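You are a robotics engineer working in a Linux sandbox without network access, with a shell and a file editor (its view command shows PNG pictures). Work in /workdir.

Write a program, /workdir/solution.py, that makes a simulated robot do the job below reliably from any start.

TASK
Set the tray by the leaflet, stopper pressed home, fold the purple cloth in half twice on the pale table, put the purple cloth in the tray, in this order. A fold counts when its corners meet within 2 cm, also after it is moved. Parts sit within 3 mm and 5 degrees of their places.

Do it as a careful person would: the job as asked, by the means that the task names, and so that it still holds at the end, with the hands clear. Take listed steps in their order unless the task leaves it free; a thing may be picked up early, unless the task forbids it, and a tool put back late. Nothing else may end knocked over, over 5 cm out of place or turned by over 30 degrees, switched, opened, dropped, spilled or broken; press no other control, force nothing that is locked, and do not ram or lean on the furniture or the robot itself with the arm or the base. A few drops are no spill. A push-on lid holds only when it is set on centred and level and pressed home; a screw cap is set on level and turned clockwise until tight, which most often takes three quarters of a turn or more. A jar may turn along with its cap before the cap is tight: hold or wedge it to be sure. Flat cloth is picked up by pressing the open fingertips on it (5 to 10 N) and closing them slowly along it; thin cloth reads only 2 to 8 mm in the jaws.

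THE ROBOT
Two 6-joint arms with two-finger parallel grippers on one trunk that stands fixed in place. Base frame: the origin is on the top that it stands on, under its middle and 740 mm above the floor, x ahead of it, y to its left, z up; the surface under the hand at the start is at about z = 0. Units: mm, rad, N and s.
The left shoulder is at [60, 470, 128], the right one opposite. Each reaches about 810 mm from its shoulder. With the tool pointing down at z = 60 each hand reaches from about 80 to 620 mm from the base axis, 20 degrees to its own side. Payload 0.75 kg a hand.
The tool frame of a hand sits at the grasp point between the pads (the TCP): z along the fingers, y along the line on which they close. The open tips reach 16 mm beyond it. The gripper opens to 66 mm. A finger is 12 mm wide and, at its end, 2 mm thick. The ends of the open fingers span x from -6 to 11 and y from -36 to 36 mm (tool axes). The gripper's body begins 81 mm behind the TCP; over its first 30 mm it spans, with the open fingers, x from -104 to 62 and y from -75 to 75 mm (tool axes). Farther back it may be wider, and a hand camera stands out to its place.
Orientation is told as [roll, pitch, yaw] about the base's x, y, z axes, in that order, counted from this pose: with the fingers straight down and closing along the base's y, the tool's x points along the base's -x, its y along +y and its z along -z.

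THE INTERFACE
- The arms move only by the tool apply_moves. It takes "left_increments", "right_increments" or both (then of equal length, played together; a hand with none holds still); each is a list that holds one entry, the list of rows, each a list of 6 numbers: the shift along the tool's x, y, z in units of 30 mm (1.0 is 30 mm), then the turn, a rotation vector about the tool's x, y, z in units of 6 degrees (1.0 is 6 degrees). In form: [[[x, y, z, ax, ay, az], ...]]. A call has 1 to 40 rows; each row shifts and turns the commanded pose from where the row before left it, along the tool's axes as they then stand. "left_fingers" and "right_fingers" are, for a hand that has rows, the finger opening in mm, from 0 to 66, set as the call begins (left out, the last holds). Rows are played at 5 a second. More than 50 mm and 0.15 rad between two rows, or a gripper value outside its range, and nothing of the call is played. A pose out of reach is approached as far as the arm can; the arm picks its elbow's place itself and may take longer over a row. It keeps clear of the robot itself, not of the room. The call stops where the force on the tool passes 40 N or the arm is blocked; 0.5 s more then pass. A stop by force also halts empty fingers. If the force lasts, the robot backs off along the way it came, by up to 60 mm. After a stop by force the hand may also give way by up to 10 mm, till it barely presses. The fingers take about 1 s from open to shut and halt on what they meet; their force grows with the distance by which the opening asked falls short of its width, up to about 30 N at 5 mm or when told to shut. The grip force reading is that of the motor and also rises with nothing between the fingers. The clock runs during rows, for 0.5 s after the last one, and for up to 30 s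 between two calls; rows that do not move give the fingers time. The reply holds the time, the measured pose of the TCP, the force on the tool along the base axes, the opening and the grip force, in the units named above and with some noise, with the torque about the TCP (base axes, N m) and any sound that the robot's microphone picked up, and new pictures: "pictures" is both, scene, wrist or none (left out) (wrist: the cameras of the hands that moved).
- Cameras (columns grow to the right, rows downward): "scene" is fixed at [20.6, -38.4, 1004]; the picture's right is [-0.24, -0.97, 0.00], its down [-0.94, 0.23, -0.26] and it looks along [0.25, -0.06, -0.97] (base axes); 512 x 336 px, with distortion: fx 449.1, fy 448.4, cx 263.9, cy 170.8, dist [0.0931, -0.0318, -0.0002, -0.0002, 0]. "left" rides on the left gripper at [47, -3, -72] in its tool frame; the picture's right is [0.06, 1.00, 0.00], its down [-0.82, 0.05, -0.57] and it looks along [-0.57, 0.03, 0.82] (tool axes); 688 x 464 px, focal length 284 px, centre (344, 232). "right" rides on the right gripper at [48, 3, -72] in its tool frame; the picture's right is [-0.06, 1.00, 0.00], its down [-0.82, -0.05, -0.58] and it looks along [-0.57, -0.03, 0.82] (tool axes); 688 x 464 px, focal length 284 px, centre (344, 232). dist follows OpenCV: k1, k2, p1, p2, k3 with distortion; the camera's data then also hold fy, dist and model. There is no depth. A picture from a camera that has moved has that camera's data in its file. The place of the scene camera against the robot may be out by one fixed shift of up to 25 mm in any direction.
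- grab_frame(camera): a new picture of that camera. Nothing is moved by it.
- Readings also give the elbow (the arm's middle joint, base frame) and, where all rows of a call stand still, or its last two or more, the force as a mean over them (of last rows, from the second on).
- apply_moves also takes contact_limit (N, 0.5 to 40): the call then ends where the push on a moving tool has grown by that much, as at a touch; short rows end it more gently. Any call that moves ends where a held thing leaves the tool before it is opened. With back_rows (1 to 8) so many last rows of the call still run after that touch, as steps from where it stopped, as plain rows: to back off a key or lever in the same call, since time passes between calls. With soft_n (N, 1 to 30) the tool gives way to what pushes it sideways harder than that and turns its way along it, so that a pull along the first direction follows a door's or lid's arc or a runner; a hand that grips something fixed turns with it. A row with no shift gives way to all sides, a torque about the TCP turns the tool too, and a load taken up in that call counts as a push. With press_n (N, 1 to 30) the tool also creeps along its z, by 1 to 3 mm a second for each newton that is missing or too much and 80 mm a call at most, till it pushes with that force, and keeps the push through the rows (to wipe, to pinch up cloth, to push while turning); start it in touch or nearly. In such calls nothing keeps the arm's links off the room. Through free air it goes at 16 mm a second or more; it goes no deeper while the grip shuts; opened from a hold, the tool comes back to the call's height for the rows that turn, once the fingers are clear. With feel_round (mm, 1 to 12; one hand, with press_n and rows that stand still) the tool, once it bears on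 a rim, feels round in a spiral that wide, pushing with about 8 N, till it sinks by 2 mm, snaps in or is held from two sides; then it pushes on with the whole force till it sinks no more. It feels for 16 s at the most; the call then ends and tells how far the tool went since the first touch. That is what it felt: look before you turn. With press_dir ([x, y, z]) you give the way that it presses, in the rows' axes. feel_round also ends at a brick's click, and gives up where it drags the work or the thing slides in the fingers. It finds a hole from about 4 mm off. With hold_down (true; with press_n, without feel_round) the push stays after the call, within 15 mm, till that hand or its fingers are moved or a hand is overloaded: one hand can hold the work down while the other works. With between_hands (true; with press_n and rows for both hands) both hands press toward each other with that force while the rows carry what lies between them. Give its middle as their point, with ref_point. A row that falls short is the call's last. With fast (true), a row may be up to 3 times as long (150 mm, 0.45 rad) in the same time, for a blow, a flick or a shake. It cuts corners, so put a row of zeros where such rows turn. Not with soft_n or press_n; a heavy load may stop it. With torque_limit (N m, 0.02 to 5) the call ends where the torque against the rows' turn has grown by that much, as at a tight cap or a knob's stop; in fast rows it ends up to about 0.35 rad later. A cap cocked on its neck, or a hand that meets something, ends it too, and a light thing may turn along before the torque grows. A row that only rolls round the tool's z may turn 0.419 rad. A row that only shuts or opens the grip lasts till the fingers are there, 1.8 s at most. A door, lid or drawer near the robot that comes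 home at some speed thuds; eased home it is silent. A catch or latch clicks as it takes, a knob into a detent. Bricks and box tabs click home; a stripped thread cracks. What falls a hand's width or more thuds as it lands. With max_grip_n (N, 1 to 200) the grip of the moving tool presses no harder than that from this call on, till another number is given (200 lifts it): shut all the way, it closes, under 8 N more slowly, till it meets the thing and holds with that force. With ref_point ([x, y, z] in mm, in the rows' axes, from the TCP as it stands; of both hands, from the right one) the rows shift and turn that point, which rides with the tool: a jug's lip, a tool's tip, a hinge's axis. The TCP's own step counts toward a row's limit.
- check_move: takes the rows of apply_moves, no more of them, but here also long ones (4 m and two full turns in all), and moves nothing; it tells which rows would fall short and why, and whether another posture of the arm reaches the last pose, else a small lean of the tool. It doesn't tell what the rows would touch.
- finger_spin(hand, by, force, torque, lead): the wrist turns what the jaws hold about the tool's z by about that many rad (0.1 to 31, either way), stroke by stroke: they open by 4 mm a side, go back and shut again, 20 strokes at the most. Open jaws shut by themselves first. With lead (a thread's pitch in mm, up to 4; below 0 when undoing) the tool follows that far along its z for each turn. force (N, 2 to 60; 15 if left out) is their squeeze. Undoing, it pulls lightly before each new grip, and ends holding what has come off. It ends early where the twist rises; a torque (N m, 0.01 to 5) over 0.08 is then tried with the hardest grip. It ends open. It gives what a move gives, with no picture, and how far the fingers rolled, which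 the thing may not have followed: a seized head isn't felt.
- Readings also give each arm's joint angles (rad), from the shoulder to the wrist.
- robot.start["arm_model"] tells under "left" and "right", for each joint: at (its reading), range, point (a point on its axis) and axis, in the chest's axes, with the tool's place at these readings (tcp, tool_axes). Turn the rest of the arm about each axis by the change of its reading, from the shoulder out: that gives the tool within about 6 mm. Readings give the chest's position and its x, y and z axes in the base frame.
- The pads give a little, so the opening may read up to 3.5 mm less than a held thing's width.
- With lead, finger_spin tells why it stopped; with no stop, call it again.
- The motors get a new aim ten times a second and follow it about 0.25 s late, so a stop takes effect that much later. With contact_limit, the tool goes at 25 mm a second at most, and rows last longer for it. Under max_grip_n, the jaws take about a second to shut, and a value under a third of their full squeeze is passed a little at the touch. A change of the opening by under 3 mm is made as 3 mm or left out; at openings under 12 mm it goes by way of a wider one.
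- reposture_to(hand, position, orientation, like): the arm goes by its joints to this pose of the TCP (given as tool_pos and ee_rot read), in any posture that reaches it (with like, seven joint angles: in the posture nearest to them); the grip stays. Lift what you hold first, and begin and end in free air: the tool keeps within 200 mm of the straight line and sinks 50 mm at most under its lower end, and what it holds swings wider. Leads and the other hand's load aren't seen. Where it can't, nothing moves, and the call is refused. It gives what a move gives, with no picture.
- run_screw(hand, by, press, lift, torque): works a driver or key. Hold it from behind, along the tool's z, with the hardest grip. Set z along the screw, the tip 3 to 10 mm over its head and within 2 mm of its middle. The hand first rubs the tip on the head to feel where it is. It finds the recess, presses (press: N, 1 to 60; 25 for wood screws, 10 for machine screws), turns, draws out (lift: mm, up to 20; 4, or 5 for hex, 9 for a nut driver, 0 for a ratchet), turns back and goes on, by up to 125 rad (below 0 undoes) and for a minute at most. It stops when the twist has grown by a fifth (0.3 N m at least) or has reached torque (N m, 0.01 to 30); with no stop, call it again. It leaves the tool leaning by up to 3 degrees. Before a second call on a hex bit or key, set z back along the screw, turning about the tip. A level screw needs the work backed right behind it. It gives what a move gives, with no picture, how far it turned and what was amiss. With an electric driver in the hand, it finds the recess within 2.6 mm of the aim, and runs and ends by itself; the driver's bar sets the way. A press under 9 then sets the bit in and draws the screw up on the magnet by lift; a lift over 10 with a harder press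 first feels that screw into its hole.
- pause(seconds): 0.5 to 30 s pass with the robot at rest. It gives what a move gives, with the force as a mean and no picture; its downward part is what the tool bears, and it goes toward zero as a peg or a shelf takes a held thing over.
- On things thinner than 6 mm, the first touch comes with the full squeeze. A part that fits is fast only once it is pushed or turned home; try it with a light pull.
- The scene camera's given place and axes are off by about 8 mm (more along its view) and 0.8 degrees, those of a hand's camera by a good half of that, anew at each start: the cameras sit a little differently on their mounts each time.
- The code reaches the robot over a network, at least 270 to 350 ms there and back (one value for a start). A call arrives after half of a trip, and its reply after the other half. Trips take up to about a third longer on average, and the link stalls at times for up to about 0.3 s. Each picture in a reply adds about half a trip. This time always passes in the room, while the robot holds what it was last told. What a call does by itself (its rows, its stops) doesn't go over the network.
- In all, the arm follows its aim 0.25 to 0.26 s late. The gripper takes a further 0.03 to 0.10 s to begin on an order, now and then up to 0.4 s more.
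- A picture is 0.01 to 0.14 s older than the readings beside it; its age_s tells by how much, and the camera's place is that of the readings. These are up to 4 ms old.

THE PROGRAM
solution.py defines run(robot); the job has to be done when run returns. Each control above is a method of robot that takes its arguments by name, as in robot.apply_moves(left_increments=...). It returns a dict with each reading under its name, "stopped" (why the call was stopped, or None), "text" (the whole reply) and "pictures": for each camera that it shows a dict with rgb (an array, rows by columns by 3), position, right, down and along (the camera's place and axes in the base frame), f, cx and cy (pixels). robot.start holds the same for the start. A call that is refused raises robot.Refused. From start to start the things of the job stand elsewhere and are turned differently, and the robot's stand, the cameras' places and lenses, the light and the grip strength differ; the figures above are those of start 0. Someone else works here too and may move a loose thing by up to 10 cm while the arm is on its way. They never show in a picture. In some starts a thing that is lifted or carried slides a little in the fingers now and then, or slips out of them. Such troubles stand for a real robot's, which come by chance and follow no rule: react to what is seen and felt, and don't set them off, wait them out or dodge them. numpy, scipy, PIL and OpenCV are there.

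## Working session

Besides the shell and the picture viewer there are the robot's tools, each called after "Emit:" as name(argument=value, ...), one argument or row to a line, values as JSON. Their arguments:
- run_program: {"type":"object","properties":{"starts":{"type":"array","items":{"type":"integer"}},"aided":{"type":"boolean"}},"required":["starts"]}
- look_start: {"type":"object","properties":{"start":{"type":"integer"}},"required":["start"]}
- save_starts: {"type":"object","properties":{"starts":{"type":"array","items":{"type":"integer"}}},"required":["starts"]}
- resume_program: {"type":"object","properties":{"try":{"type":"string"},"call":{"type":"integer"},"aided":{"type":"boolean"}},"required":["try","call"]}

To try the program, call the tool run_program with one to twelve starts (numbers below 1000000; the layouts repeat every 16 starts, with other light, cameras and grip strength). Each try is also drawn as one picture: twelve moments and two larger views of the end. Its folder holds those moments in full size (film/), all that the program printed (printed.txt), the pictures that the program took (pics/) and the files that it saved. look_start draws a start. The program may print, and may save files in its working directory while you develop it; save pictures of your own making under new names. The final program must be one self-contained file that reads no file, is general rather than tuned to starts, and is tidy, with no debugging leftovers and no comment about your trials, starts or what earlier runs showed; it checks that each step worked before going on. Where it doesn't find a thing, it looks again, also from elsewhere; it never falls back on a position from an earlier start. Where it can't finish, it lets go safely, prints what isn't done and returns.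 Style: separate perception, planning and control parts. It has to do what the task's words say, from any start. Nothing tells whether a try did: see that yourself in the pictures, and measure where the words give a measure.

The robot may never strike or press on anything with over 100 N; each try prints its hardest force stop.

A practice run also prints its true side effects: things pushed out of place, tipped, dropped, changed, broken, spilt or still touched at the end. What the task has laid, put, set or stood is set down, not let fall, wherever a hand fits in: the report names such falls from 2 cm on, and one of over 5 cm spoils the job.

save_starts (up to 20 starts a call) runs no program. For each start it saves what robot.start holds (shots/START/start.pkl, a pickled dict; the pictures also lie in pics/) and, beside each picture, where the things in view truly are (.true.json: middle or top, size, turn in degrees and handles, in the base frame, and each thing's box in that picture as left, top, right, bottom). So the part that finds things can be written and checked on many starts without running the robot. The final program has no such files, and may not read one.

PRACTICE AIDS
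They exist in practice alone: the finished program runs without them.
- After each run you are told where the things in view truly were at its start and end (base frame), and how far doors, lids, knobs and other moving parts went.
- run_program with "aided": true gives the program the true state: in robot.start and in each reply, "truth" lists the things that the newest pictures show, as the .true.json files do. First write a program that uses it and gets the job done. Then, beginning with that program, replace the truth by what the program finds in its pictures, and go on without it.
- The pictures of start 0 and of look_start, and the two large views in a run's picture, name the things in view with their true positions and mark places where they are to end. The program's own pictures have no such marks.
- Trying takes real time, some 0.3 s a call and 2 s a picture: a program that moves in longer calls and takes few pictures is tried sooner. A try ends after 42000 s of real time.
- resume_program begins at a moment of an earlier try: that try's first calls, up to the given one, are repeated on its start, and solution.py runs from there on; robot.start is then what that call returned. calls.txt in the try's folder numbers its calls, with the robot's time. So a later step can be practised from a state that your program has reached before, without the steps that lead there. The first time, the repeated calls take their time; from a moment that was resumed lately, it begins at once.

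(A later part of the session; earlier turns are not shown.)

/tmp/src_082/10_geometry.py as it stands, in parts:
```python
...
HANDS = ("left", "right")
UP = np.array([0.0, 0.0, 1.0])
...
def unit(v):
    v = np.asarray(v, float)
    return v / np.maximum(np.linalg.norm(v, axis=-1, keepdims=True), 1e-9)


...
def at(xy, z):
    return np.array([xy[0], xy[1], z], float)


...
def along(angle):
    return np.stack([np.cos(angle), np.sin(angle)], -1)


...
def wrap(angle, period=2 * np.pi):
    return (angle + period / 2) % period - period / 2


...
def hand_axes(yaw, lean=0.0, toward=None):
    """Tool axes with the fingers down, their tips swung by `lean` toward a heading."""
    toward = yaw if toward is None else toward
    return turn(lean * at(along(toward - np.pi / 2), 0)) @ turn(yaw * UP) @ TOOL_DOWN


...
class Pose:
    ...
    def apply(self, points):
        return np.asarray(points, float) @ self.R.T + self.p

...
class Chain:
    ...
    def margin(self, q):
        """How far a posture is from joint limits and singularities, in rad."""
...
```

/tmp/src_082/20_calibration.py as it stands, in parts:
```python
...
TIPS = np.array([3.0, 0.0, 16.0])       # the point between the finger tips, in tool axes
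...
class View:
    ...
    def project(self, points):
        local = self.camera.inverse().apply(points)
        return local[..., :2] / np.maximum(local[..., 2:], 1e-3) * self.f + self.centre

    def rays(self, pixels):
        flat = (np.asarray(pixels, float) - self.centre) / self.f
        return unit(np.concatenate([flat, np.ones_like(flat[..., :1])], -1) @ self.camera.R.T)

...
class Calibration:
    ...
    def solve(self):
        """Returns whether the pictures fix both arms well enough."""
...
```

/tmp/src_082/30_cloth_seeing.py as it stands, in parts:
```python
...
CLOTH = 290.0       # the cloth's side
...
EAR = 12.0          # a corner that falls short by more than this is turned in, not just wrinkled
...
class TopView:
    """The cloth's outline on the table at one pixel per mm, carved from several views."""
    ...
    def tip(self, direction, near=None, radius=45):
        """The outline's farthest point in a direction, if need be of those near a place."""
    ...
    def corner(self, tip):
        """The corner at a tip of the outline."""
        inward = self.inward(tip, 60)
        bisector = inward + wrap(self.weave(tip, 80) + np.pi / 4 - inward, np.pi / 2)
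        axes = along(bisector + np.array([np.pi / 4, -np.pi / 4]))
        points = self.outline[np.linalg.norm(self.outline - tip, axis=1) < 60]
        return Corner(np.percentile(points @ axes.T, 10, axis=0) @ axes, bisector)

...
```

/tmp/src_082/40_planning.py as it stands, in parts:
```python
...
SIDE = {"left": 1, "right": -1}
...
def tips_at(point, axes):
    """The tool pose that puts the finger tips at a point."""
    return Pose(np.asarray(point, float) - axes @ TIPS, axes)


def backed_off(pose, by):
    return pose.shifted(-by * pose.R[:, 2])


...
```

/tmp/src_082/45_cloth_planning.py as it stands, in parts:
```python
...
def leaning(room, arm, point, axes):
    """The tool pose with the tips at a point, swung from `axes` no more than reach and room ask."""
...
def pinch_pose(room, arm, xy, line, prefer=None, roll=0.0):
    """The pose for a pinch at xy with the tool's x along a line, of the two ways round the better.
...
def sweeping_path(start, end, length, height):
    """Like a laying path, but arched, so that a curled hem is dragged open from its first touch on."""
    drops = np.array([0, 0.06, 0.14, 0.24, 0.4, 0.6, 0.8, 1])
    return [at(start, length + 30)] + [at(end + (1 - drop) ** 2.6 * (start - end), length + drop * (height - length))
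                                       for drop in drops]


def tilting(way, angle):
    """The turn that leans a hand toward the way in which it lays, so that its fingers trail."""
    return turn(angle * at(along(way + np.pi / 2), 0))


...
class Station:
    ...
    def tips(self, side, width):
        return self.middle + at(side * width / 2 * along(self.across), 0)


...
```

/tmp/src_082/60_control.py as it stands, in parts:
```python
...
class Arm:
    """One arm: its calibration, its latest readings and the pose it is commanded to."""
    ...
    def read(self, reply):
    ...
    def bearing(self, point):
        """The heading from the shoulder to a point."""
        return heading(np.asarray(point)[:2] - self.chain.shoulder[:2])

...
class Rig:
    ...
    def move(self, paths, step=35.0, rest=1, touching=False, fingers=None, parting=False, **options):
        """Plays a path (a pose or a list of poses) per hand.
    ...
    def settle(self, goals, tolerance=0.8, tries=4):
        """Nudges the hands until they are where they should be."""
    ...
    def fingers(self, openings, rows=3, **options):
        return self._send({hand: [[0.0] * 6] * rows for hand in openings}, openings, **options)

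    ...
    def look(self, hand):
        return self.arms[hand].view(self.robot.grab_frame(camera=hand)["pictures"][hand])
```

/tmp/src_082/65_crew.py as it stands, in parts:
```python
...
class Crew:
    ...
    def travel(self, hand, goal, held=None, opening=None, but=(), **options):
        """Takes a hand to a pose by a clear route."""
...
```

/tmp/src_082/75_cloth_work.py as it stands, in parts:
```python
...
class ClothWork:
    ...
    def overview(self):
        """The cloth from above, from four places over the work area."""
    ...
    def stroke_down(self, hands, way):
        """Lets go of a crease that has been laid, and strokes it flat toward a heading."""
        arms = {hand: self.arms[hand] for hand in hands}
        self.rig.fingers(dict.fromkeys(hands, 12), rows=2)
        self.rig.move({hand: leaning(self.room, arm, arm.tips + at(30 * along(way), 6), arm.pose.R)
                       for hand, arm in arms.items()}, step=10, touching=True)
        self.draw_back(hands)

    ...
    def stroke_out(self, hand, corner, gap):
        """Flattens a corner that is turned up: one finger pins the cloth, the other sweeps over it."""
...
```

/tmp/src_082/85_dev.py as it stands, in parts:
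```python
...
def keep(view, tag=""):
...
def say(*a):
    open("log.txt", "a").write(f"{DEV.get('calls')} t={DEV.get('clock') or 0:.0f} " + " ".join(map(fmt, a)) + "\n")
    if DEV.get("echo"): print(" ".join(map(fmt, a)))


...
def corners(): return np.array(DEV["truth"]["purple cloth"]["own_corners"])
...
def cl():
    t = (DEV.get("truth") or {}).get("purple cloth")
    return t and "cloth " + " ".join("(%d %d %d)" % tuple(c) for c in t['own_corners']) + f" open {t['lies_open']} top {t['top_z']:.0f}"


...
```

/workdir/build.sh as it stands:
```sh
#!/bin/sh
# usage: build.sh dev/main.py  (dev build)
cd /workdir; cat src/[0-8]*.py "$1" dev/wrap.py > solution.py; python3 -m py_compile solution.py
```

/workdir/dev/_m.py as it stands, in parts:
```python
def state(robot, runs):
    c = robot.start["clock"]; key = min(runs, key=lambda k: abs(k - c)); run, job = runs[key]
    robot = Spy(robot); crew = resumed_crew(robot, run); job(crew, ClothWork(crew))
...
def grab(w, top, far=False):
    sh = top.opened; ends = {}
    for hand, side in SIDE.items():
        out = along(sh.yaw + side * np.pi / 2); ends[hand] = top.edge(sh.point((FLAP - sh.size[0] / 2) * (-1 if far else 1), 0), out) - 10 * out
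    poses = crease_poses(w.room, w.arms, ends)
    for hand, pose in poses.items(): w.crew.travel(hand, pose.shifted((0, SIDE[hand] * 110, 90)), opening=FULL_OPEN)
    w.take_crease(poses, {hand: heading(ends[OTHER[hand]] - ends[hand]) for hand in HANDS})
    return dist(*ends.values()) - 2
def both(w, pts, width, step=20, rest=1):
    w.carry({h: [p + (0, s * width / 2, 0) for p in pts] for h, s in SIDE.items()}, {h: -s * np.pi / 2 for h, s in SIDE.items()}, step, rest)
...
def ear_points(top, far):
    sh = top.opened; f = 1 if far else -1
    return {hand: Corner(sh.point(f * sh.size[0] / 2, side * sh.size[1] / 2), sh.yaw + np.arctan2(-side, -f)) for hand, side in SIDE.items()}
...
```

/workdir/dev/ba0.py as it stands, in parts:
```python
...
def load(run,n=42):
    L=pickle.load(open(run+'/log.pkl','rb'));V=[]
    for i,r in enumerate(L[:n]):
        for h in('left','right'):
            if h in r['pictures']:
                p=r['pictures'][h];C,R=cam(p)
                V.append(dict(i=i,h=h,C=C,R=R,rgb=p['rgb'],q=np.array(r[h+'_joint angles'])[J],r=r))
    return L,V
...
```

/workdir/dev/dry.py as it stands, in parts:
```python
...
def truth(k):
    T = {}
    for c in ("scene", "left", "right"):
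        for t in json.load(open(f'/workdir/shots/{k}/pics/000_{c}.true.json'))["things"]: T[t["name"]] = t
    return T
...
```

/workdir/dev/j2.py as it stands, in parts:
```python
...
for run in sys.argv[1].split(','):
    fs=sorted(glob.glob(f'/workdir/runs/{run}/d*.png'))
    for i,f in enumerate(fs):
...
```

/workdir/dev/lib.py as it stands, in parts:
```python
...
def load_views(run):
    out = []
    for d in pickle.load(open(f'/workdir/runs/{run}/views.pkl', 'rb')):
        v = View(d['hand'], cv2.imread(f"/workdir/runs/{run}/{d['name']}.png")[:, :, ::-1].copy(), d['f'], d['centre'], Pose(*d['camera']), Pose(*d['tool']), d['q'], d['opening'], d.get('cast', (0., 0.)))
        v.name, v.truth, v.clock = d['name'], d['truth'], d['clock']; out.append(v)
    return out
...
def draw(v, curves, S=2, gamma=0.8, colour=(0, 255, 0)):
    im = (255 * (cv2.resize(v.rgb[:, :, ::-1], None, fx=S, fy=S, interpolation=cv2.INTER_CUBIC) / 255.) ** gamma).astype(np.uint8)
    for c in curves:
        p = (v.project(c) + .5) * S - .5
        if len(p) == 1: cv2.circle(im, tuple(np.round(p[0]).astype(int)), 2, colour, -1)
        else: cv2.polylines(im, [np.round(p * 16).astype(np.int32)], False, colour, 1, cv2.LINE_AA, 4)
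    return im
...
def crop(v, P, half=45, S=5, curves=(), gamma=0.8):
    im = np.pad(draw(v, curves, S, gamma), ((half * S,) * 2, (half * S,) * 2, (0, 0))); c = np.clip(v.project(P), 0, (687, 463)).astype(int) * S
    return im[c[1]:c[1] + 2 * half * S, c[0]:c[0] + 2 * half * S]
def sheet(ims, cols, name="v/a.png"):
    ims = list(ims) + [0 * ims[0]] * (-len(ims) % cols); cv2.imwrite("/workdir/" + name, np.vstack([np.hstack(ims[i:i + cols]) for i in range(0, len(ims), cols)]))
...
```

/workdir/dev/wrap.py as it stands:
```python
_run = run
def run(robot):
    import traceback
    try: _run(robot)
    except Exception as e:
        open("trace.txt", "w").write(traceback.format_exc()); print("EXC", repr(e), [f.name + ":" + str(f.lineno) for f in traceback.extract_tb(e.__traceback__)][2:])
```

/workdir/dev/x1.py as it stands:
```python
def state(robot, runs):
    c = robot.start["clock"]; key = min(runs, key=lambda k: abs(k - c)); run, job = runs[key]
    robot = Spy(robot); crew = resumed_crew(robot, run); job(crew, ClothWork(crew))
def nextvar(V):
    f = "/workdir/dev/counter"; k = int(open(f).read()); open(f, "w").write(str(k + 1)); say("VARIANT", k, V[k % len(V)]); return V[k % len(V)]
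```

View /workdir/v/a.png

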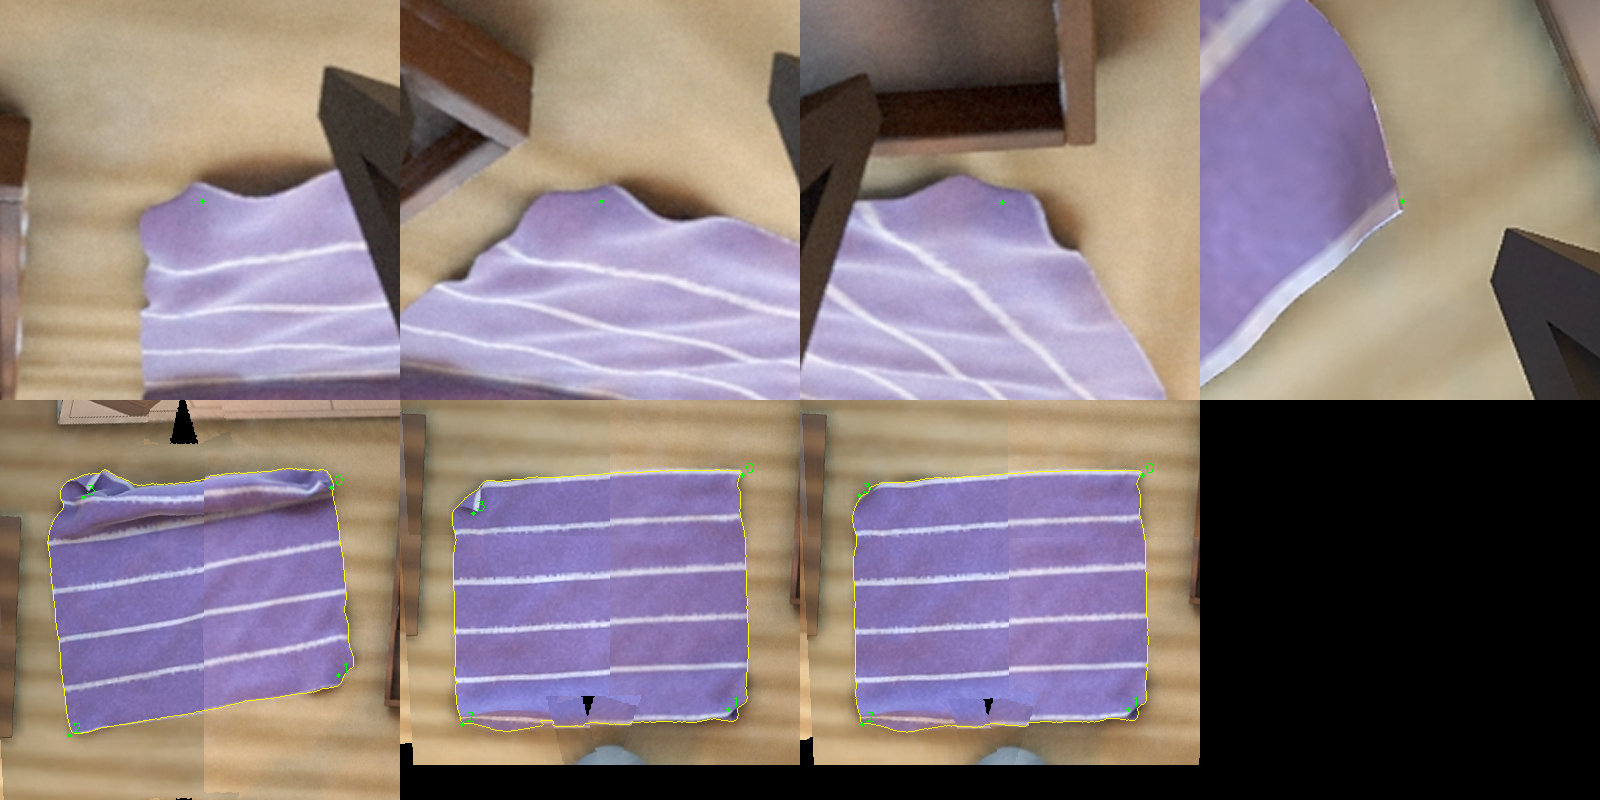

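```bash
cd /workdir
python3 - <<'E'
import glob,cv2,numpy as np,re
rows=[]
for s in (98,99,102,96,107,104,109,110):
    fs=sorted(glob.glob(f'/workdir/runs/082_start{s}/d*.png'),key=lambda f:int(f.split('/')[-1][1:].split('_')[0])); ims=[]
    for f in fs:
        if 'Tover' in f: break
        if 'aim' in f:
            im=cv2.resize(cv2.imread(f),(160,160),interpolation=cv2.INTER_AREA); cv2.putText(im,f"{s} {f.split('/')[-1][1:-8]}",(2,156),0,.4,(0,255,0),1); ims.append(im)
    rows+=ims
cols=11; rows+=[0*rows[0]]*(-len(rows)%cols)
cv2.imwrite('/workdir/v/a.png',np.vstack([np.hstack(rows[i:i+cols]) for i in range(0,len(rows),cols)]))
E
```

```text
(no output)
```

View /workdir/v/a.png

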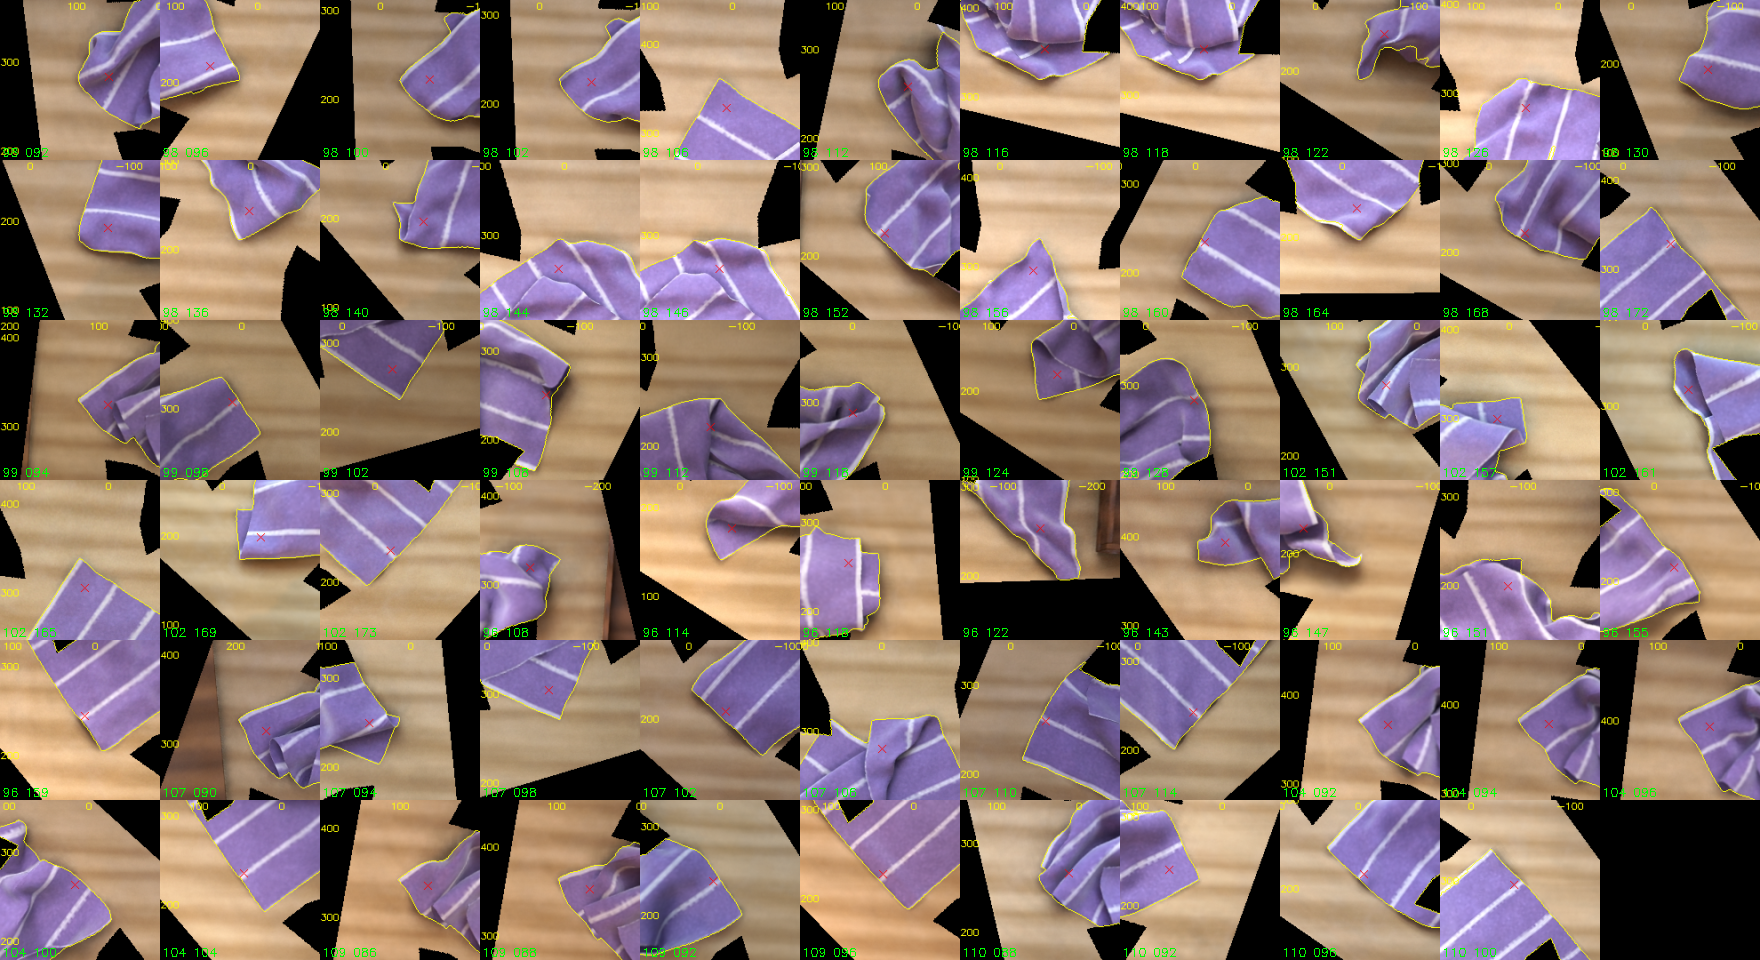

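```bash
cd /workdir
sed -n '378,384p;402,408p;414,420p' runs/083_start102/calls.txt | cut -c1-150; sed -n '/^class View/,/^def \|^class [A-U]/p' src/*.py | head -75; grep -n "^def \|^class " src/10_geometry.py src/20_calibration.py src/40_planning.py | cut -d: -f3 | tr '\n' ';'
```

```text
378 1056.8 s apply_moves
379 1059.6 s apply_moves
380 1062.0 s apply_moves
381 1064.3 s apply_moves
382 1066.7 s apply_moves
383 1075.1 s apply_moves
384 1079.1 s apply_moves
402 1137.4 s apply_moves
403 1138.7 s apply_moves
404 1141.1 s apply_moves
405 1143.5 s apply_moves
406 1148.8 s apply_moves
407 1150.3 s apply_moves
408 1151.5 s apply_moves
414 1159.8 s apply_moves
415 1161.3 s apply_moves
416 1161.6 s grab_frame
417 1163.2 s apply_moves
418 1166.0 s apply_moves
419 1168.4 s apply_moves
class View:
    """A hand camera's picture with the calibrated poses of camera and tool."""
    hand: str
    rgb: np.ndarray
    f: float
    centre: np.ndarray
    camera: Pose
    tool: Pose
    q: np.ndarray
    opening: float
    cast: tuple = (0.0, 0.0)

    def project(self, points):
        local = self.camera.inverse().apply(points)
        return local[..., :2] / np.maximum(local[..., 2:], 1e-3) * self.f + self.centre

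    def rays(self, pixels):
        flat = (np.asarray(pixels, float) - self.centre) / self.f
        return unit(np.concatenate([flat, np.ones_like(flat[..., :1])], -1) @ self.camera.R.T)

    def on_level(self, pixels, z):
        rays = self.rays(pixels)
        return self.camera.p + rays * (z - self.camera.p[2]) / np.minimum(rays[..., 2:], -1e-3)

    @cached_property
    def clear(self):
        """Mask of the pixels that the hand's own fingers do not cover."""
        mask = np.ones(self.rgb.shape[:2], np.uint8)
        outline = np.array([(11, -2, 17), (-4, -2, 18), (-36, -3, -60), (-36, 70, -60),
                            (17, 70, -33), (17, 30, -29)], float) + (0, self.opening / 2, 0)
        for side in (-1, 1):
            pixels = self.project(self.tool.apply(outline * (1, side, 1)))
            cv2.fillPoly(mask, [pixels.astype(np.int32)], 0)
        return mask > 0

    @cached_property
    def tints(self):
        """Log ratios of red and of blue to green, and the brightness, for each pixel."""
        smooth = cv2.GaussianBlur(self.rgb.astype(np.float32), (0, 0), 0.7) + 4
        red, green, blue = np.moveaxis(smooth, -1, 0)
        return np.log(red / green) - self.cast[0], np.log(blue / green) - self.cast[1], smooth.max(-1)

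    @cached_property
    def edges(self):
        """For each pixel, the colour gradient's products xx, xy and yy."""
        image = cv2.GaussianBlur(np.log(self.rgb.astype(np.float32) + 25), (0, 0), 0.7)
        image = 2 * image - image.mean(-1, keepdims=True)
        dx, dy = cv2.Sobel(image, -1, 1, 0) / 8, cv2.Sobel(image, -1, 0, 1) / 8
        return np.dstack([(dx * dx).sum(-1), (dx * dy).sum(-1), (dy * dy).sum(-1)])

    def value_at(self, image, points):
        """The image's values where the points appear, and how much each of them counts."""
        pixels = self.project(points)
        nearness = (200 / np.maximum(np.linalg.norm(points - self.camera.p, axis=-1), 170)) ** 2
        return sample(image, pixels), (sample(self.clear, pixels) > 0.99) * nearness


def colour_cast(views):
class Unfinished(Exception);class Setback(Unfinished);def unit(v);def dist(a, b);def at(xy, z);def heading(v);def along(angle);def angle_between(a, b);def lattice(*axes);def at_level(points, z);def wrap(angle, period=2 * np.pi);def turn(vector);def turn_vector(matrix);def swing(a, b);def skew(v);def hand_axes(yaw, lean=0.0, toward=None);class Pose;class Chain;class View;def colour_cast(views);def sample(image, pixels);def vote(views, images, points);def climb(score, start, steps, rounds=5);def mount_from_fingers(views, mount);def nearest_to_rays(origins, rays, groups, count);def find_features(view);def match_features(view_a, features_a, view_b, features_b);def feature_tracks(views);class Calibration;def box_points(xs, ys, zs, step=25.0);def finger_points(opening);def hand_points(opening);def tips_at(point, axes);def backed_off(pose, by);class Room;def pose_merit(room, arm, pose, opening, but, approach=60);class Grasp;def holds_on(part);def grasps(room, arm, part);def holding_pose(held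, target, axes);def placement(room, arm, held, target, opening);def relay_spots(room, arms, shape);class Move;def best_move(room, arms, part, targets, hands=HANDS, steepest=np.pi);def plan_move(room, arms, part, home);def between(arm, a, b, share);def raised(arm, pose, level);def sweep(arm, a, b);def route(room, arm, goal, points, but=());
```

```bash
cd /workdir; sed -n '/^def nearest_to_rays/,/^$/p' src/20_calibration.py; sed -n '/^def tips_at/,/^class Room/p' src/40_planning.py; python3 - <<'E'
s=open('/workdir/dev/x11.py').read(); open('/workdir/dev/x11a.py','w').write(s[:s.index('def job')])
E
cat > dev/x12.py <<'E'
def find_tip(w, hand, corner):
    arm, outward = w.arms[hand], corner.bisector + np.pi
    yaw = pinch_pose(w.room, arm, corner.point - 17 * along(outward), outward + np.pi / 2)[1]
    views = [w.crew.look(hand, leaning(w.room, arm, at(corner.point - inward * along(outward) - behind * along(yaw), 40), hand_axes(yaw)), opening=30)
             for inward, behind in ((120, 110), (80, 15))]
    origins = np.array([v.camera.p for v in views])
    shadows = np.array([at(TopView([v], 0.0).tip(along(outward), corner.point), 0) for v in views]); rays = unit(shadows - origins)
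    P = np.eye(3) - rays[:, :, None] * rays[:, None]; tip = np.linalg.solve(P.sum(0), np.einsum("nij,nj->i", P, origins))
    c = corners(); true = c[np.argmin(np.linalg.norm(c[:, :2] - corner.point, axis=1))]
    R = np.array([at(along(outward), 0), at(along(outward + np.pi / 2), 0), UP]); o = at(corner.point, 0)
    say("TIP", R @ (tip - o), "true", R @ (true - o), "miss", np.linalg.norm(P[0] @ (tip - origins[0])), "shadows", [R @ (s - o) for s in shadows])
    return tip
def bend_back(w, hand, corner, tip, angle=1.1):
    arm, outward = w.arms[hand], corner.bisector + np.pi
    xy = tip[:2] - (16 + (tip[:2] - corner.point) @ along(outward)) * along(outward)
    axes = pinch_pose(w.room, arm, xy, outward + np.pi / 2)[0].R
    foot = at(xy, max(tip[2] - 11, 3))
    w.crew.travel(hand, tips_at(foot + 30 * UP, axes), opening=36); w.rig.settle({hand: tips_at(foot + 30 * UP, axes)}, 1.0, 2)
    w.rig.move({hand: tips_at(foot, axes)}, step=10); say("down", arm.tips - foot)
    w.rig.fingers({hand: 0}, rows=2); w.rig.fingers({hand: 0}, rows=2); say("grabbed", arm.opening, arm.grip, arm.tips, cl()); keep(w.rig.look(hand), "ear")
    def pose(out, up, tilt): return tips_at(foot + at(out * along(outward), up), tilting(outward, tilt) @ axes)
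    w.rig.move({hand: [pose(-10, 25, 0.4), pose(-62, 80, angle)]}, step=10, rest=2); say("bent", arm.opening, arm.tips, arm.pose.R[:, 2], cl()); keep(w.rig.look(hand), "ear")
    w.rig.move({hand: [pose(-15, 35, 0.7), pose(2, 2, 0.6)]}, step=10)
    w.rig.fingers({hand: 14}, rows=2); keep(w.rig.look(hand), "ear")
    w.rig.move({hand: backed_off(arm.pose, 50)}, step=15); say("fixed", cl())
def treat(w, top, far):
    for hand, c in ear_points(top, far).items():
        gap = top.gap(c.point); say("EAR", hand, gap)
        if gap > 8:
            w.stroke_out(hand, c, gap); tip = find_tip(w, hand, c)
            if tip[2] > 7: bend_back(w, hand, c, tip); find_tip(w, hand, c)
def lay(w, width, way):
    x, y = w.centre; start, end = ((85, x + 100) if way > 0 else (x + 165, x - 100))
    both(w, [at((w.arms["left"].tips[0], y), 70), at((x, y), 290)], width, 20, 1)
    both(w, sweeping_path(np.array([start, y]), np.array([end, y]), CLOTH - 42, 8) + [at((end + 18 * way, y), 6)], width, 15); say("laid", 0)
    w.stroke_down(HANDS, np.pi * (way < 0))
def job(crew, w):
    top = w.overview(); treat(w, top, 1)
    top = w.overview(); lay(w, grab(w, top, 1), -1)
    top = w.overview(); treat(w, top, 1)
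    top = w.overview(); top.opened
def run(robot):
    state(robot, {1062: ("082_start102", job)})
E
cat dev/x1.py dev/x11a.py dev/x12.py > dev/_m.py; ./build.sh dev/_m.py
python3 - <<'E'
exec(open('/workdir/dev/lib.py').read())
st=pickle.load(open('/workdir/shots/0/start.pkl','rb'))
for hand,s in SIDE.items():
    arm=Arm(hand,st)
    for cy in (-60,0,60):
      for x,f in ((160,-1),(210,-1),(340,1),(400,1)):
        xy=np.array([x,cy+s*135.]); outward=np.arctan2(s,f); out=[]
        for yaw in (outward+np.pi/2,outward-np.pi/2):
            out.append([round(float(arm.margin(tips_at(at(xy+o*along(outward),u),tilting(outward,t)@hand_axes(yaw)))),2) for o,u,t in ((0,5,0),(-62,85,1.1),(2,5,.6))]+[round(wrap(yaw-arm.bearing(xy)),1)])
        print(hand,xy,out)
E
```

```text
def nearest_to_rays(origins, rays, groups, count):
    """For each group of rays, the point that is closest to all of them."""
    across = np.eye(3) - rays[:, :, None] * rays[:, None, :]
    normal, rhs = np.tile(1e-6 * np.eye(3), (count, 1, 1)), np.zeros((count, 3))
    np.add.at(normal, groups, across)
    np.add.at(rhs, groups, np.einsum("nij,nj->ni", across, origins))
    return np.linalg.solve(normal, rhs[..., None])[..., 0]

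def tips_at(point, axes):
    """The tool pose that puts the finger tips at a point."""
    return Pose(np.asarray(point, float) - axes @ TIPS, axes)


def backed_off(pose, by):
    return pose.shifted(-by * pose.R[:, 2])


@dataclass
class Room:
left [160.  75.] [[0.69, 0.51, 0.26, np.float64(-1.0)], [0.7, 0.5, -0.0, np.float64(2.1)]]
left [210.  75.] [[0.77, 0.41, 0.18, np.float64(-1.1)], [0.76, 0.4, -0.02, np.float64(2.0)]]
left [340.  75.] [[0.08, 0.45, 0.31, np.float64(-3.0)], [0.64, 0.59, 0.6, np.float64(0.2)]]
left [400.  75.] [[-0.01, 0.36, 0.28, np.float64(-3.1)], [0.52, 0.44, 0.44, np.float64(0.1)]]
left [160. 135.] [[0.61, 0.46, 0.22, np.float64(-1.1)], [0.6, 0.45, 0.15, np.float64(2.1)]]
left [210. 135.] [[0.63, 0.42, 0.12, np.float64(-1.2)], [0.62, 0.42, 0.01, np.float64(1.9)]]
left [340. 135.] [[0.0, 0.56, 0.44, np.float64(-3.1)], [0.7, 0.6, 0.61, np.float64(0.1)]]
left [400. 135.] [[-0.08, 0.48, 0.42, np.float64(3.1)], [0.66, 0.55, 0.55, np.float64(-0.0)]]
left [160. 195.] [[0.46, 0.3, 0.2, np.float64(-1.1)], [0.46, 0.29, 0.19, np.float64(2.0)]]
left [210. 195.] [[0.5, 0.32, 0.07, np.float64(-1.3)], [0.49, 0.31, 0.05, np.float64(1.9)]]
left [340. 195.] [[-0.08, 0.5, 0.5, np.float64(3.1)], [0.58, 0.51, 0.51, np.float64(-0.0)]]
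left [400. 195.] [[0.02, 0.51, 0.52, np.float64(3.0)], [0.62, 0.52, 0.52, np.float64(-0.1)]]
right [ 160. -195.] [[0.46, 0.29, 0.19, np.float64(-2.0)], [0.47, 0.3, 0.2, np.float64(1.1)]]
right [ 210. -195.] [[0.49, 0.31, 0.05, np.float64(-1.9)], [0.5, 0.32, 0.07, np.float64(1.3)]]
right [ 340. -195.] [[0.59, 0.51, 0.51, np.float64(0.0)], [-0.08, 0.5, 0.5, np.float64(-3.1)]]
right [ 400. -195.] [[0.62, 0.52, 0.52, np.float64(0.1)], [0.02, 0.51, 0.52, np.float64(-3.0)]]
right [ 160. -135.] [[0.6, 0.45, 0.15, np.float64(-2.1)], [0.61, 0.46, 0.22, np.float64(1.1)]]
right [ 210. -135.] [[0.63, 0.42, 0.01, np.float64(-1.9)], [0.63, 0.42, 0.12, np.float64(1.2)]]
right [ 340. -135.] [[0.7, 0.6, 0.61, np.float64(-0.1)], [0.0, 0.56, 0.44, np.float64(3.1)]]
right [ 400. -135.] [[0.66, 0.55, 0.55, np.float64(0.0)], [-0.08, 0.48, 0.42, np.float64(-3.1)]]
right [160. -75.] [[0.7, 0.5, -0.0, np.float64(-2.1)], [0.69, 0.51, 0.26, np.float64(1.0)]]
right [210. -75.] [[0.76, 0.4, -0.02, np.float64(-2.0)], [0.76, 0.41, 0.18, np.float64(1.1)]]
right [340. -75.] [[0.64, 0.59, 0.6, np.float64(-0.2)], [0.08, 0.45, 0.31, np.float64(3.0)]]
right [400. -75.] [[0.52, 0.44, 0.44, np.float64(-0.1)], [-0.01, 0.36, 0.28, np.float64(3.1)]]
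```

```bash
cd /workdir; sed -i 's/def pose(out, up, tilt): return tips_at(foot/def pose(out, up, tilt): return leaning(w.room, arm, foot/' dev/x12.py; cat dev/x1.py dev/x11a.py dev/x12.py > dev/_m.py; ./build.sh dev/_m.py
```

```text
(no output)
```

Emit:
resume_program(
  try="083_start102",
  call=403,
  aided=true,
)

```text
start 102: the program ran to its end; ended at 1167 s after 14 calls; force stops 0; side effects: none; picture: runs/084_start102/film.png
truly, at the start (base frame, mm): compress tray middle [289.0, -338.0, 11.0], turned -94.0 degrees; teal flask middle [332.0, 104.0, 36.0], turned 133.0 degrees; dipping bowl middle [149.0, 269.0, 25.0], turned 61.0 degrees; cork stopper middle [290.0, 248.0, 21.0], turned -93.0 degrees; purple cloth middle [324.0, -19.0, 17.0], its own corners [[377.0, -7.0, 3.0], [376.0, -104.0, 1.0], [297.0, 26.0, 27.0], [298.0, 79.0, 4.0]], 25% lying open; pale table top [285.0, -60.0, 0.0], turned -90.0 degrees; tray top [293.0, -294.0, 8.0], turned -94.0 degrees; small board middle [280.0, 248.0, 10.0], turned -93.0 degrees; leaflet middle [578.0, -62.0, 133.0], turned -89.0 degrees; yellow t-shirt middle [273.0, 445.0, 35.0], its own corners (two of the hem, then the upper outer ends) [[212.0, 443.0, 2.0], [270.0, 448.0, 1.0], [307.0, 352.0, 1.0], [230.0, 516.0, 1.0]], the middle of its top edge [357.0, 431.0, 2.0], 19% lying open
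truly, at the end (base frame, mm): compress tray middle [290.0, -338.0, 11.0], turned -94.0 degrees; dipping bowl middle [238.0, -437.0, 29.0], turned -10.0 degrees; purple cloth middle [187.0, 10.0, 4.0], its own corners [[329.0, -134.0, 2.0], [95.0, -120.0, 1.0], [80.0, 146.0, 1.0], [309.0, 149.0, 20.0]], 83% lying open; pale table top [285.0, -60.0, 0.0], turned -90.0 degrees; tray top [293.0, -293.0, 8.0], turned -94.0 degrees; small board middle [279.0, 249.0, 10.0], turned -93.0 degrees; leaflet middle [578.0, -62.0, 133.0], turned -89.0 degrees; yellow t-shirt middle [273.0, 445.0, 35.0], its own corners (two of the hem, then the upper outer ends) [[212.0, 443.0, 2.0], [270.0, 448.0, 1.0], [307.0, 352.0, 1.0], [230.0, 516.0, 1.0]], the middle of its top edge [357.0, 431.0, 2.0], 19% lying open
EXC Setback('the cloth is not where it should be') ['state:2967', 'job:3030', 'treat:3022', 'find_tip:2999', 'tip:991']
```

```bash
cd /workdir; grep -v holding runs/084_start102/log.txt | cut -c1-220; python3 - <<'E'
exec(open('dev/lib.py').read())
vs=load_views('084_start102'); ims=[]
for v in vs:
    if 'look' in v.name:
        c=np.array(v.truth['purple cloth']['own_corners']); ims.append(draw(v,[c[3:]],1)); print(v.camera.p, v.tool.yaw, v.project(c[3]))
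sheet(ims,2)
E
```

```text
2 t=1143 overview cloth (329 -134 2) (95 -120 1) (80 146 1) (291 135 15) open 0.84 top 23
2 t=1143 opened [205 8.6] [249 292] 2.29 0.817 [23.3 7.3 12.6 1.7] 3.26 4.25 3.19
2 t=1143 EAR left 23.3
7 t=1154 stroke 30.5 [-33 -37 2.7] [3.5 -7.8 0.5]
8 t=1156 stroke 42.5 [-28.4 -33 2.6] [1.8 -3.2 0.4]
9 t=1157 stroke 53.8 [-25.8 -30 2.2] [-1.2 -4.0 12.5]
10 t=1158 stroke 66 [-21.6 -26.8 2.1] [2.5 -8.2 10.3]
12 t=1160 stroked cloth (329 -134 2) (95 -120 1) (80 146 1) (309 149 20) open 0.83 top 23
[126.9 167.6 133.6] -0.7411858135372394 [501.9 320.9]
[227.4 133.6 127.3] -0.7513431741670299 [497.2 187.4]
```

View /workdir/v/a.png

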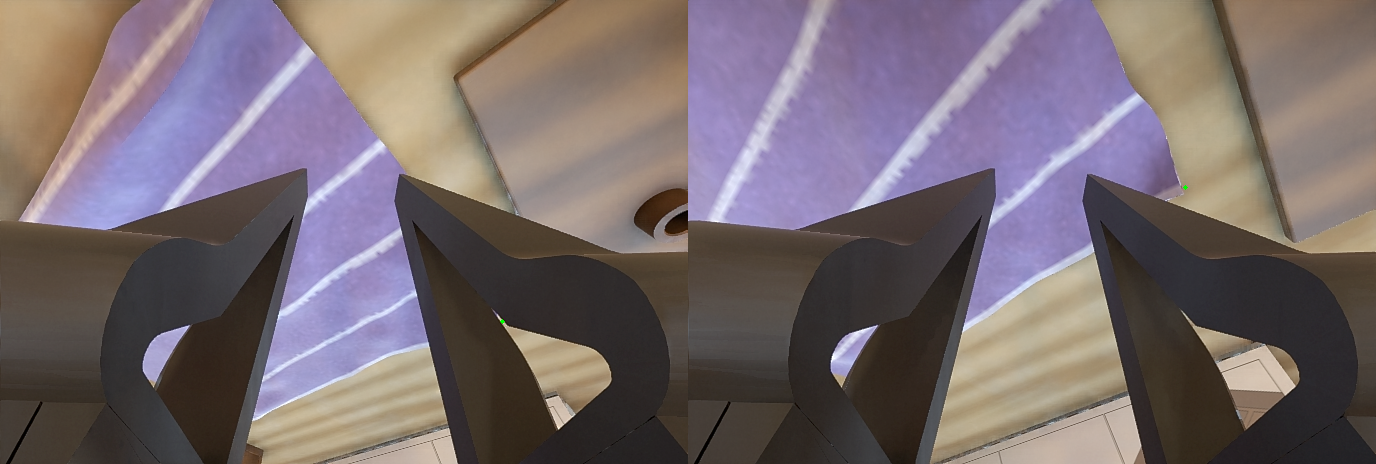

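```bash
cd /workdir; sed -i 's/((120, 110), (80, 15))/((115, -20), (52, -20))/; s/hand_axes(yaw)), opening=30)/hand_axes(yaw)), opening=FULL_OPEN)/' dev/x12.py; cat dev/x1.py dev/x11a.py dev/x12.py > dev/_m.py; ./build.sh dev/_m.py
```

```text
(no output)
```

Emit:
resume_program(
  try="083_start102",
  call=403,
  aided=true,
)

```text
start 102: the program ran to its end; ended at 1291 s after 73 calls; force stops 0; side effects: none; picture: runs/085_start102/film.png
truly, at the start (base frame, mm): compress tray middle [289.0, -338.0, 11.0], turned -94.0 degrees; teal flask middle [332.0, 104.0, 36.0], turned 133.0 degrees; dipping bowl middle [149.0, 269.0, 25.0], turned 61.0 degrees; cork stopper middle [290.0, 248.0, 21.0], turned -93.0 degrees; purple cloth middle [324.0, -19.0, 17.0], its own corners [[377.0, -7.0, 3.0], [376.0, -104.0, 1.0], [297.0, 26.0, 27.0], [298.0, 79.0, 4.0]], 25% lying open; pale table top [285.0, -60.0, 0.0], turned -90.0 degrees; tray top [293.0, -294.0, 8.0], turned -94.0 degrees; small board middle [280.0, 248.0, 10.0], turned -93.0 degrees; leaflet middle [578.0, -62.0, 133.0], turned -89.0 degrees; yellow t-shirt middle [273.0, 445.0, 35.0], its own corners (two of the hem, then the upper outer ends) [[212.0, 443.0, 2.0], [270.0, 448.0, 1.0], [307.0, 352.0, 1.0], [230.0, 516.0, 1.0]], the middle of its top edge [357.0, 431.0, 2.0], 19% lying open
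truly, at the end (base frame, mm): compress tray middle [290.0, -338.0, 11.0], turned -94.0 degrees; cork stopper middle [335.0, -444.0, 81.0], turned 164.0 degrees; purple cloth middle [206.0, 7.0, 4.0], its own corners [[152.0, -138.0, 2.0], [329.0, -132.0, 9.0], [333.0, 148.0, 2.0], [160.0, 149.0, 8.0]], 76% lying open; pale table top [285.0, -60.0, 0.0], turned -90.0 degrees; tray top [293.0, -293.0, 8.0], turned -94.0 degrees; small board middle [279.0, 249.0, 10.0], turned -93.0 degrees; leaflet middle [578.0, -62.0, 133.0], turned -89.0 degrees; yellow t-shirt middle [273.0, 445.0, 35.0], its own corners (two of the hem, then the upper outer ends) [[212.0, 443.0, 2.0], [270.0, 448.0, 1.0], [307.0, 352.0, 1.0], [230.0, 516.0, 1.0]], the middle of its top edge [357.0, 431.0, 2.0], 19% lying open
EXC Setback('the hands would meet') ['state:2967', 'job:3032', 'treat:3022', 'find_tip:2996', 'look:1985', 'travel:1965', 'move:1838', '_keep_apart:1792']
```

```bash
cd /workdir; grep -v -E "holding| stroke " runs/085_start102/log.txt | cut -c1-200; cat > dev/ev.py <<'E'
exec(open('dev/lib.py').read())
run=sys.argv[1]; ims=[]; vs={v.name:v for v in load_views(run)}; pat=sys.argv[2] if len(sys.argv)>2 else 'ear|Tover'
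import re
for f in sorted(glob.glob(f'runs/{run}/d*.png')):
    n=f.split('/')[-1][:-4]
    if not re.search(pat,n): continue
    if n in vs: im=crop(vs[n],vs[n].tool.apply(TIPS),150,1)
    else:
        H=175; im=cv2.imread(f); m=np.argwhere((im[20:,30:]==(0,255,255)).all(-1))+(20,30); c=((m.max(0)+m.min(0))//2)
        im=cv2.resize(np.pad(im,((H,H),(H,H),(0,0)))[c[0]:c[0]+2*H,c[1]:c[1]+2*H],(300,300),interpolation=cv2.INTER_AREA)
    im=im.copy(); cv2.putText(im,n[1:],(2,296),0,.4,(0,255,0),1); ims.append(im)
sheet(ims,min(len(ims),6))
E
python3 dev/ev.py 085_start102
```

```text
2 t=1143 overview cloth (329 -134 2) (95 -120 1) (80 146 1) (291 135 15) open 0.84 top 23
2 t=1143 opened [205 8.7] [250 292] 2.15 0.822 [23.7 7.2 12.1 1.4] 3.04 4 3.09
2 t=1143 EAR left 23.7
15 t=1164 stroked cloth (329 -134 2) (95 -120 1) (80 146 1) (310 149 20) open 0.83 top 22
17 t=1169 TIP [-16.6 -0.1 15.9] true [-17.0 3.7 20.0] miss 0.419 shadows ([-2.8 -2.5 0.0] [-10.7 -3.5 0.0])
19 t=1174 down [-0.3 0.8 -1.1]
21 t=1177 grabbed 1.2 33.1 [314 148 2.7] cloth (331 -133 2) (95 -117 1) (80 146 1) (311 150 19) open 0.85 top 23
23 t=1182 bent 1.2 [272 103 83] [-0.6 -0.7 -0.5] cloth (331 -133 2) (95 -117 1) (80 146 1) (280 116 92) open 0.78 top 92
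28 t=1189 fixed cloth (331 -133 2) (95 -117 1) (80 146 1) (324 162 8) open 0.85 top 23
30 t=1196 TIP [-0.5 -0.7 8.3] true [2.0 2.3 8.0] miss 0.016 shadows ([7.9 -2.2 0.0] [3.6 -2.0 0.0])
30 t=1196 EAR right 1.35
33 t=1203 overview cloth (331 -133 2) (95 -117 1) (80 146 1) (324 162 8) open 0.85 top 23
33 t=1203 opened [208 10.5] [253 291] 2.15 0.864 [3.7 6.6 12.9 3.5] 2.49 5.47 2.98
42 t=1226 pinch (left right) 44 (([0.8 -0.5 1.0] 11.9) ([1.3 1.8 1.1] 9.4)) 8.1 (3.6 1.7) (1.9 1.7)
45 t=1242 laid 0
51 t=1253 overview cloth (152 -139 2) (327 -131 10) (331 149 2) (161 150 7) open 0.76 top 29
51 t=1253 opened [229 5.7] [226 292] 0.143 0.785 [10.2 5.9 4.6 13.9] 2.02 5.13 2.16
51 t=1253 EAR left 10.2
62 t=1271 stroked cloth (152 -139 2) (327 -131 10) (333 148 2) (160 149 8) open 0.76 top 30
64 t=1277 TIP [-10.8 1.2 4.0] true [-9.4 3.5 2.0] miss 0.739 shadows ([-7.6 1.4 0.0] [-9.2 -0.2 0.0])
64 t=1277 EAR right 13.9
73 t=1290 stroked cloth (152 -138 2) (329 -132 9) (333 148 2) (160 149 8) open 0.76 top 30
```

View /workdir/v/a.png

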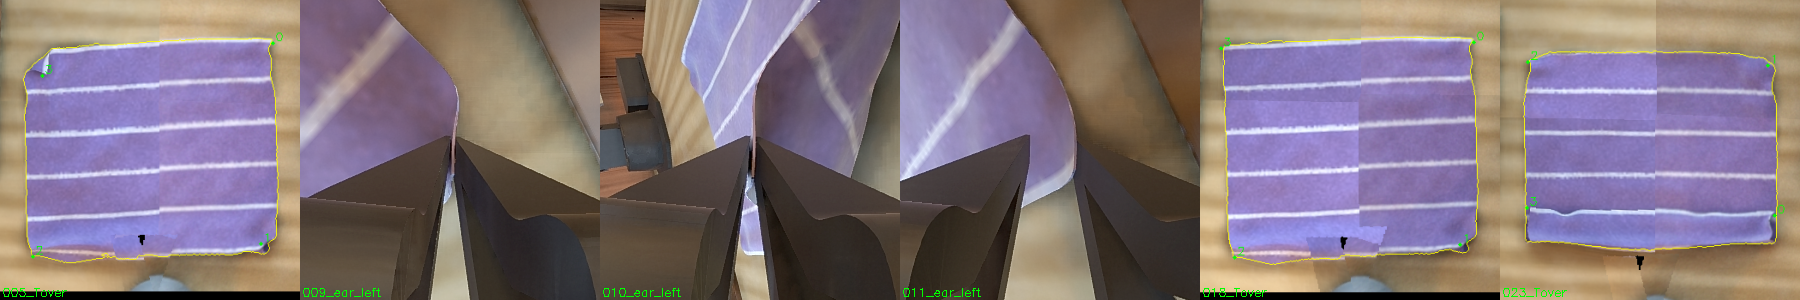

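```bash
cd /workdir
awk '$1>=605 && $1<=625' runs/082_start98/log.txt | cut -c1-160; awk '$1>=1182 && $1<=1200' runs/082_start99/log.txt | cut -c1-160; sed -n '/^class Slab/,/def aside/p' src/25_parts_seeing.py; grep -n "^import\|^from" src/10_geometry.py; sed -n '/def travel/,/def look(/p' src/65_crew.py; grep -h "\[stop\]" runs/082_*/log.txt | cut -c1-200 | head -8
```

```text
605 t=1725 holding ((left 2.1 32.3) (right 2.4 6.7))
605 t=1725 laid 0 [390 123 5.0] None
611 t=1742 overview None
611 t=1742 opened [359 107] [233 307] 16.6 0.513 [-3.9 55 7.8 16.0] 45.5 17.1 2.8
614 t=1751 changed 1070
617 t=1758 overview None
617 t=1758 opened [358 107] [233 306] 16.6 0.505 [-3.8 52 8.1 16.2] 35.7 16.9 3.39
620 t=1768 changed 992
623 t=1775 overview None
623 t=1775 opened [359 107] [233 307] 16.7 0.502 [-3.8 50 7.1 17.5] 35.1 16.9 3.12
1182 t=3237 holding ((left 2 30.3) (right 9.8 28.1))
1182 t=3237 laid 0 [392 123 6.4] None
1188 t=3250 overview None
1188 t=3250 opened [358 -133] [244 306] -11.7 0.437 [12.6 5.8 55 1.5] 4.94 38.1 35.5
1191 t=3259 changed 1287
1194 t=3266 overview None
1194 t=3266 opened [358 -132] [244 304] -11.7 0.449 [8.0 5.4 56 -1.9] 4.44 37.1 34.7
1197 t=3276 changed 1292
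1200 t=3283 overview None
1200 t=3283 opened [358 -132] [245 304] -11.7 0.436 [11.3 5.7 54 3.0] 5.51 37.1 35.2
class Slab:
    """A flat rectangular thing on the table."""
    size: tuple
    centre: np.ndarray
    yaw: float
    support: float = 0.0

    def point(self, u, v):
        return self.centre + u * along(self.yaw) + v * along(self.yaw + np.pi / 2)

    def local(self, points):
        return (points[..., :2] - self.centre) @ along(self.yaw + np.array([0, np.pi / 2])).T

    def aside(self, points):
1:import itertools
2:from dataclasses import dataclass, field, replace
3:from functools import cached_property
5:import cv2
6:import numpy as np
7:from scipy import ndimage
8:from scipy.spatial import cKDTree
9:from scipy.spatial.distance import cdist
10:from scipy.spatial.transform import Rotation
    def travel(self, hand, goal, held=None, opening=None, but=(), **options):
        """Takes a hand to a pose by a clear route."""
        arm = self.arms[hand]
        points = hand_points(max(arm.opening, opening or 0))
        if held:
            points, but = np.concatenate([points, held.surface()]), [held.shape, *but]
        self.rig.move({hand: route(self.room, arm, goal, points, but)}, step=35 if held else 45,
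                      fingers=None if opening is None else {hand: opening}, **options)

    def step_aside(self, hand):
        """Slides a hand that stands close to the other one toward its own side."""
        arm = self.arms[hand]
        if cdist(*(each.pose.apply(HAND_BODY) for each in self.arms.values())).min() < 50:
            goal = raised(arm, arm.pose.shifted((0, SIDE[hand] * 70, 0)), 90)
            if arm.margin(goal) > 0.02 and self.room.clearance(goal.apply(hand_points(arm.opening))).min() > 10:
                self.rig.move({hand: goal}, step=20, parting=True)

    def park(self, *hands):
        """Takes hands out of the way, each to its own side."""
        for hand in hands:
            self.step_aside(hand)
            goal = Pose(np.array([310.0, SIDE[hand] * 430, 215]), hand_axes(-0.3 * SIDE[hand]))
            if dist(self.arms[hand].pose.p, goal.p) > 20:
                self.travel(hand, goal)

    def look(self, hand, pose, **options):
1502 t=4164   [stop] stopped in row 5 (right hand): the held thing left the tool; the commanded pose is now the measured one ()
2022 t=5598   [stop] stopped in row 4 (right hand): the held thing left the tool; the commanded pose is now the measured one ()
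2120 t=5854   [stop] stopped in row 3 (right hand): the held thing left the tool; the commanded pose is now the measured one ()
2323 t=6434   [stop] stopped in row 4 (left hand): the held thing left the tool; the commanded pose is now the measured one ()
365 t=986   [stop] stopped in row 6 (right hand): the held thing left the tool; the commanded pose is now the measured one ()
512 t=1413   [stop] stopped in row 4 (left hand): the held thing left the tool; the commanded pose is now the measured one ()
852 t=2446   [stop] stopped in row 6 (left hand): the held thing left the tool; the commanded pose is now the measured one ()
254 t=651   [stop] stopped in row 4 (right hand): the held thing left the tool; the commanded pose is now the measured one ()
```

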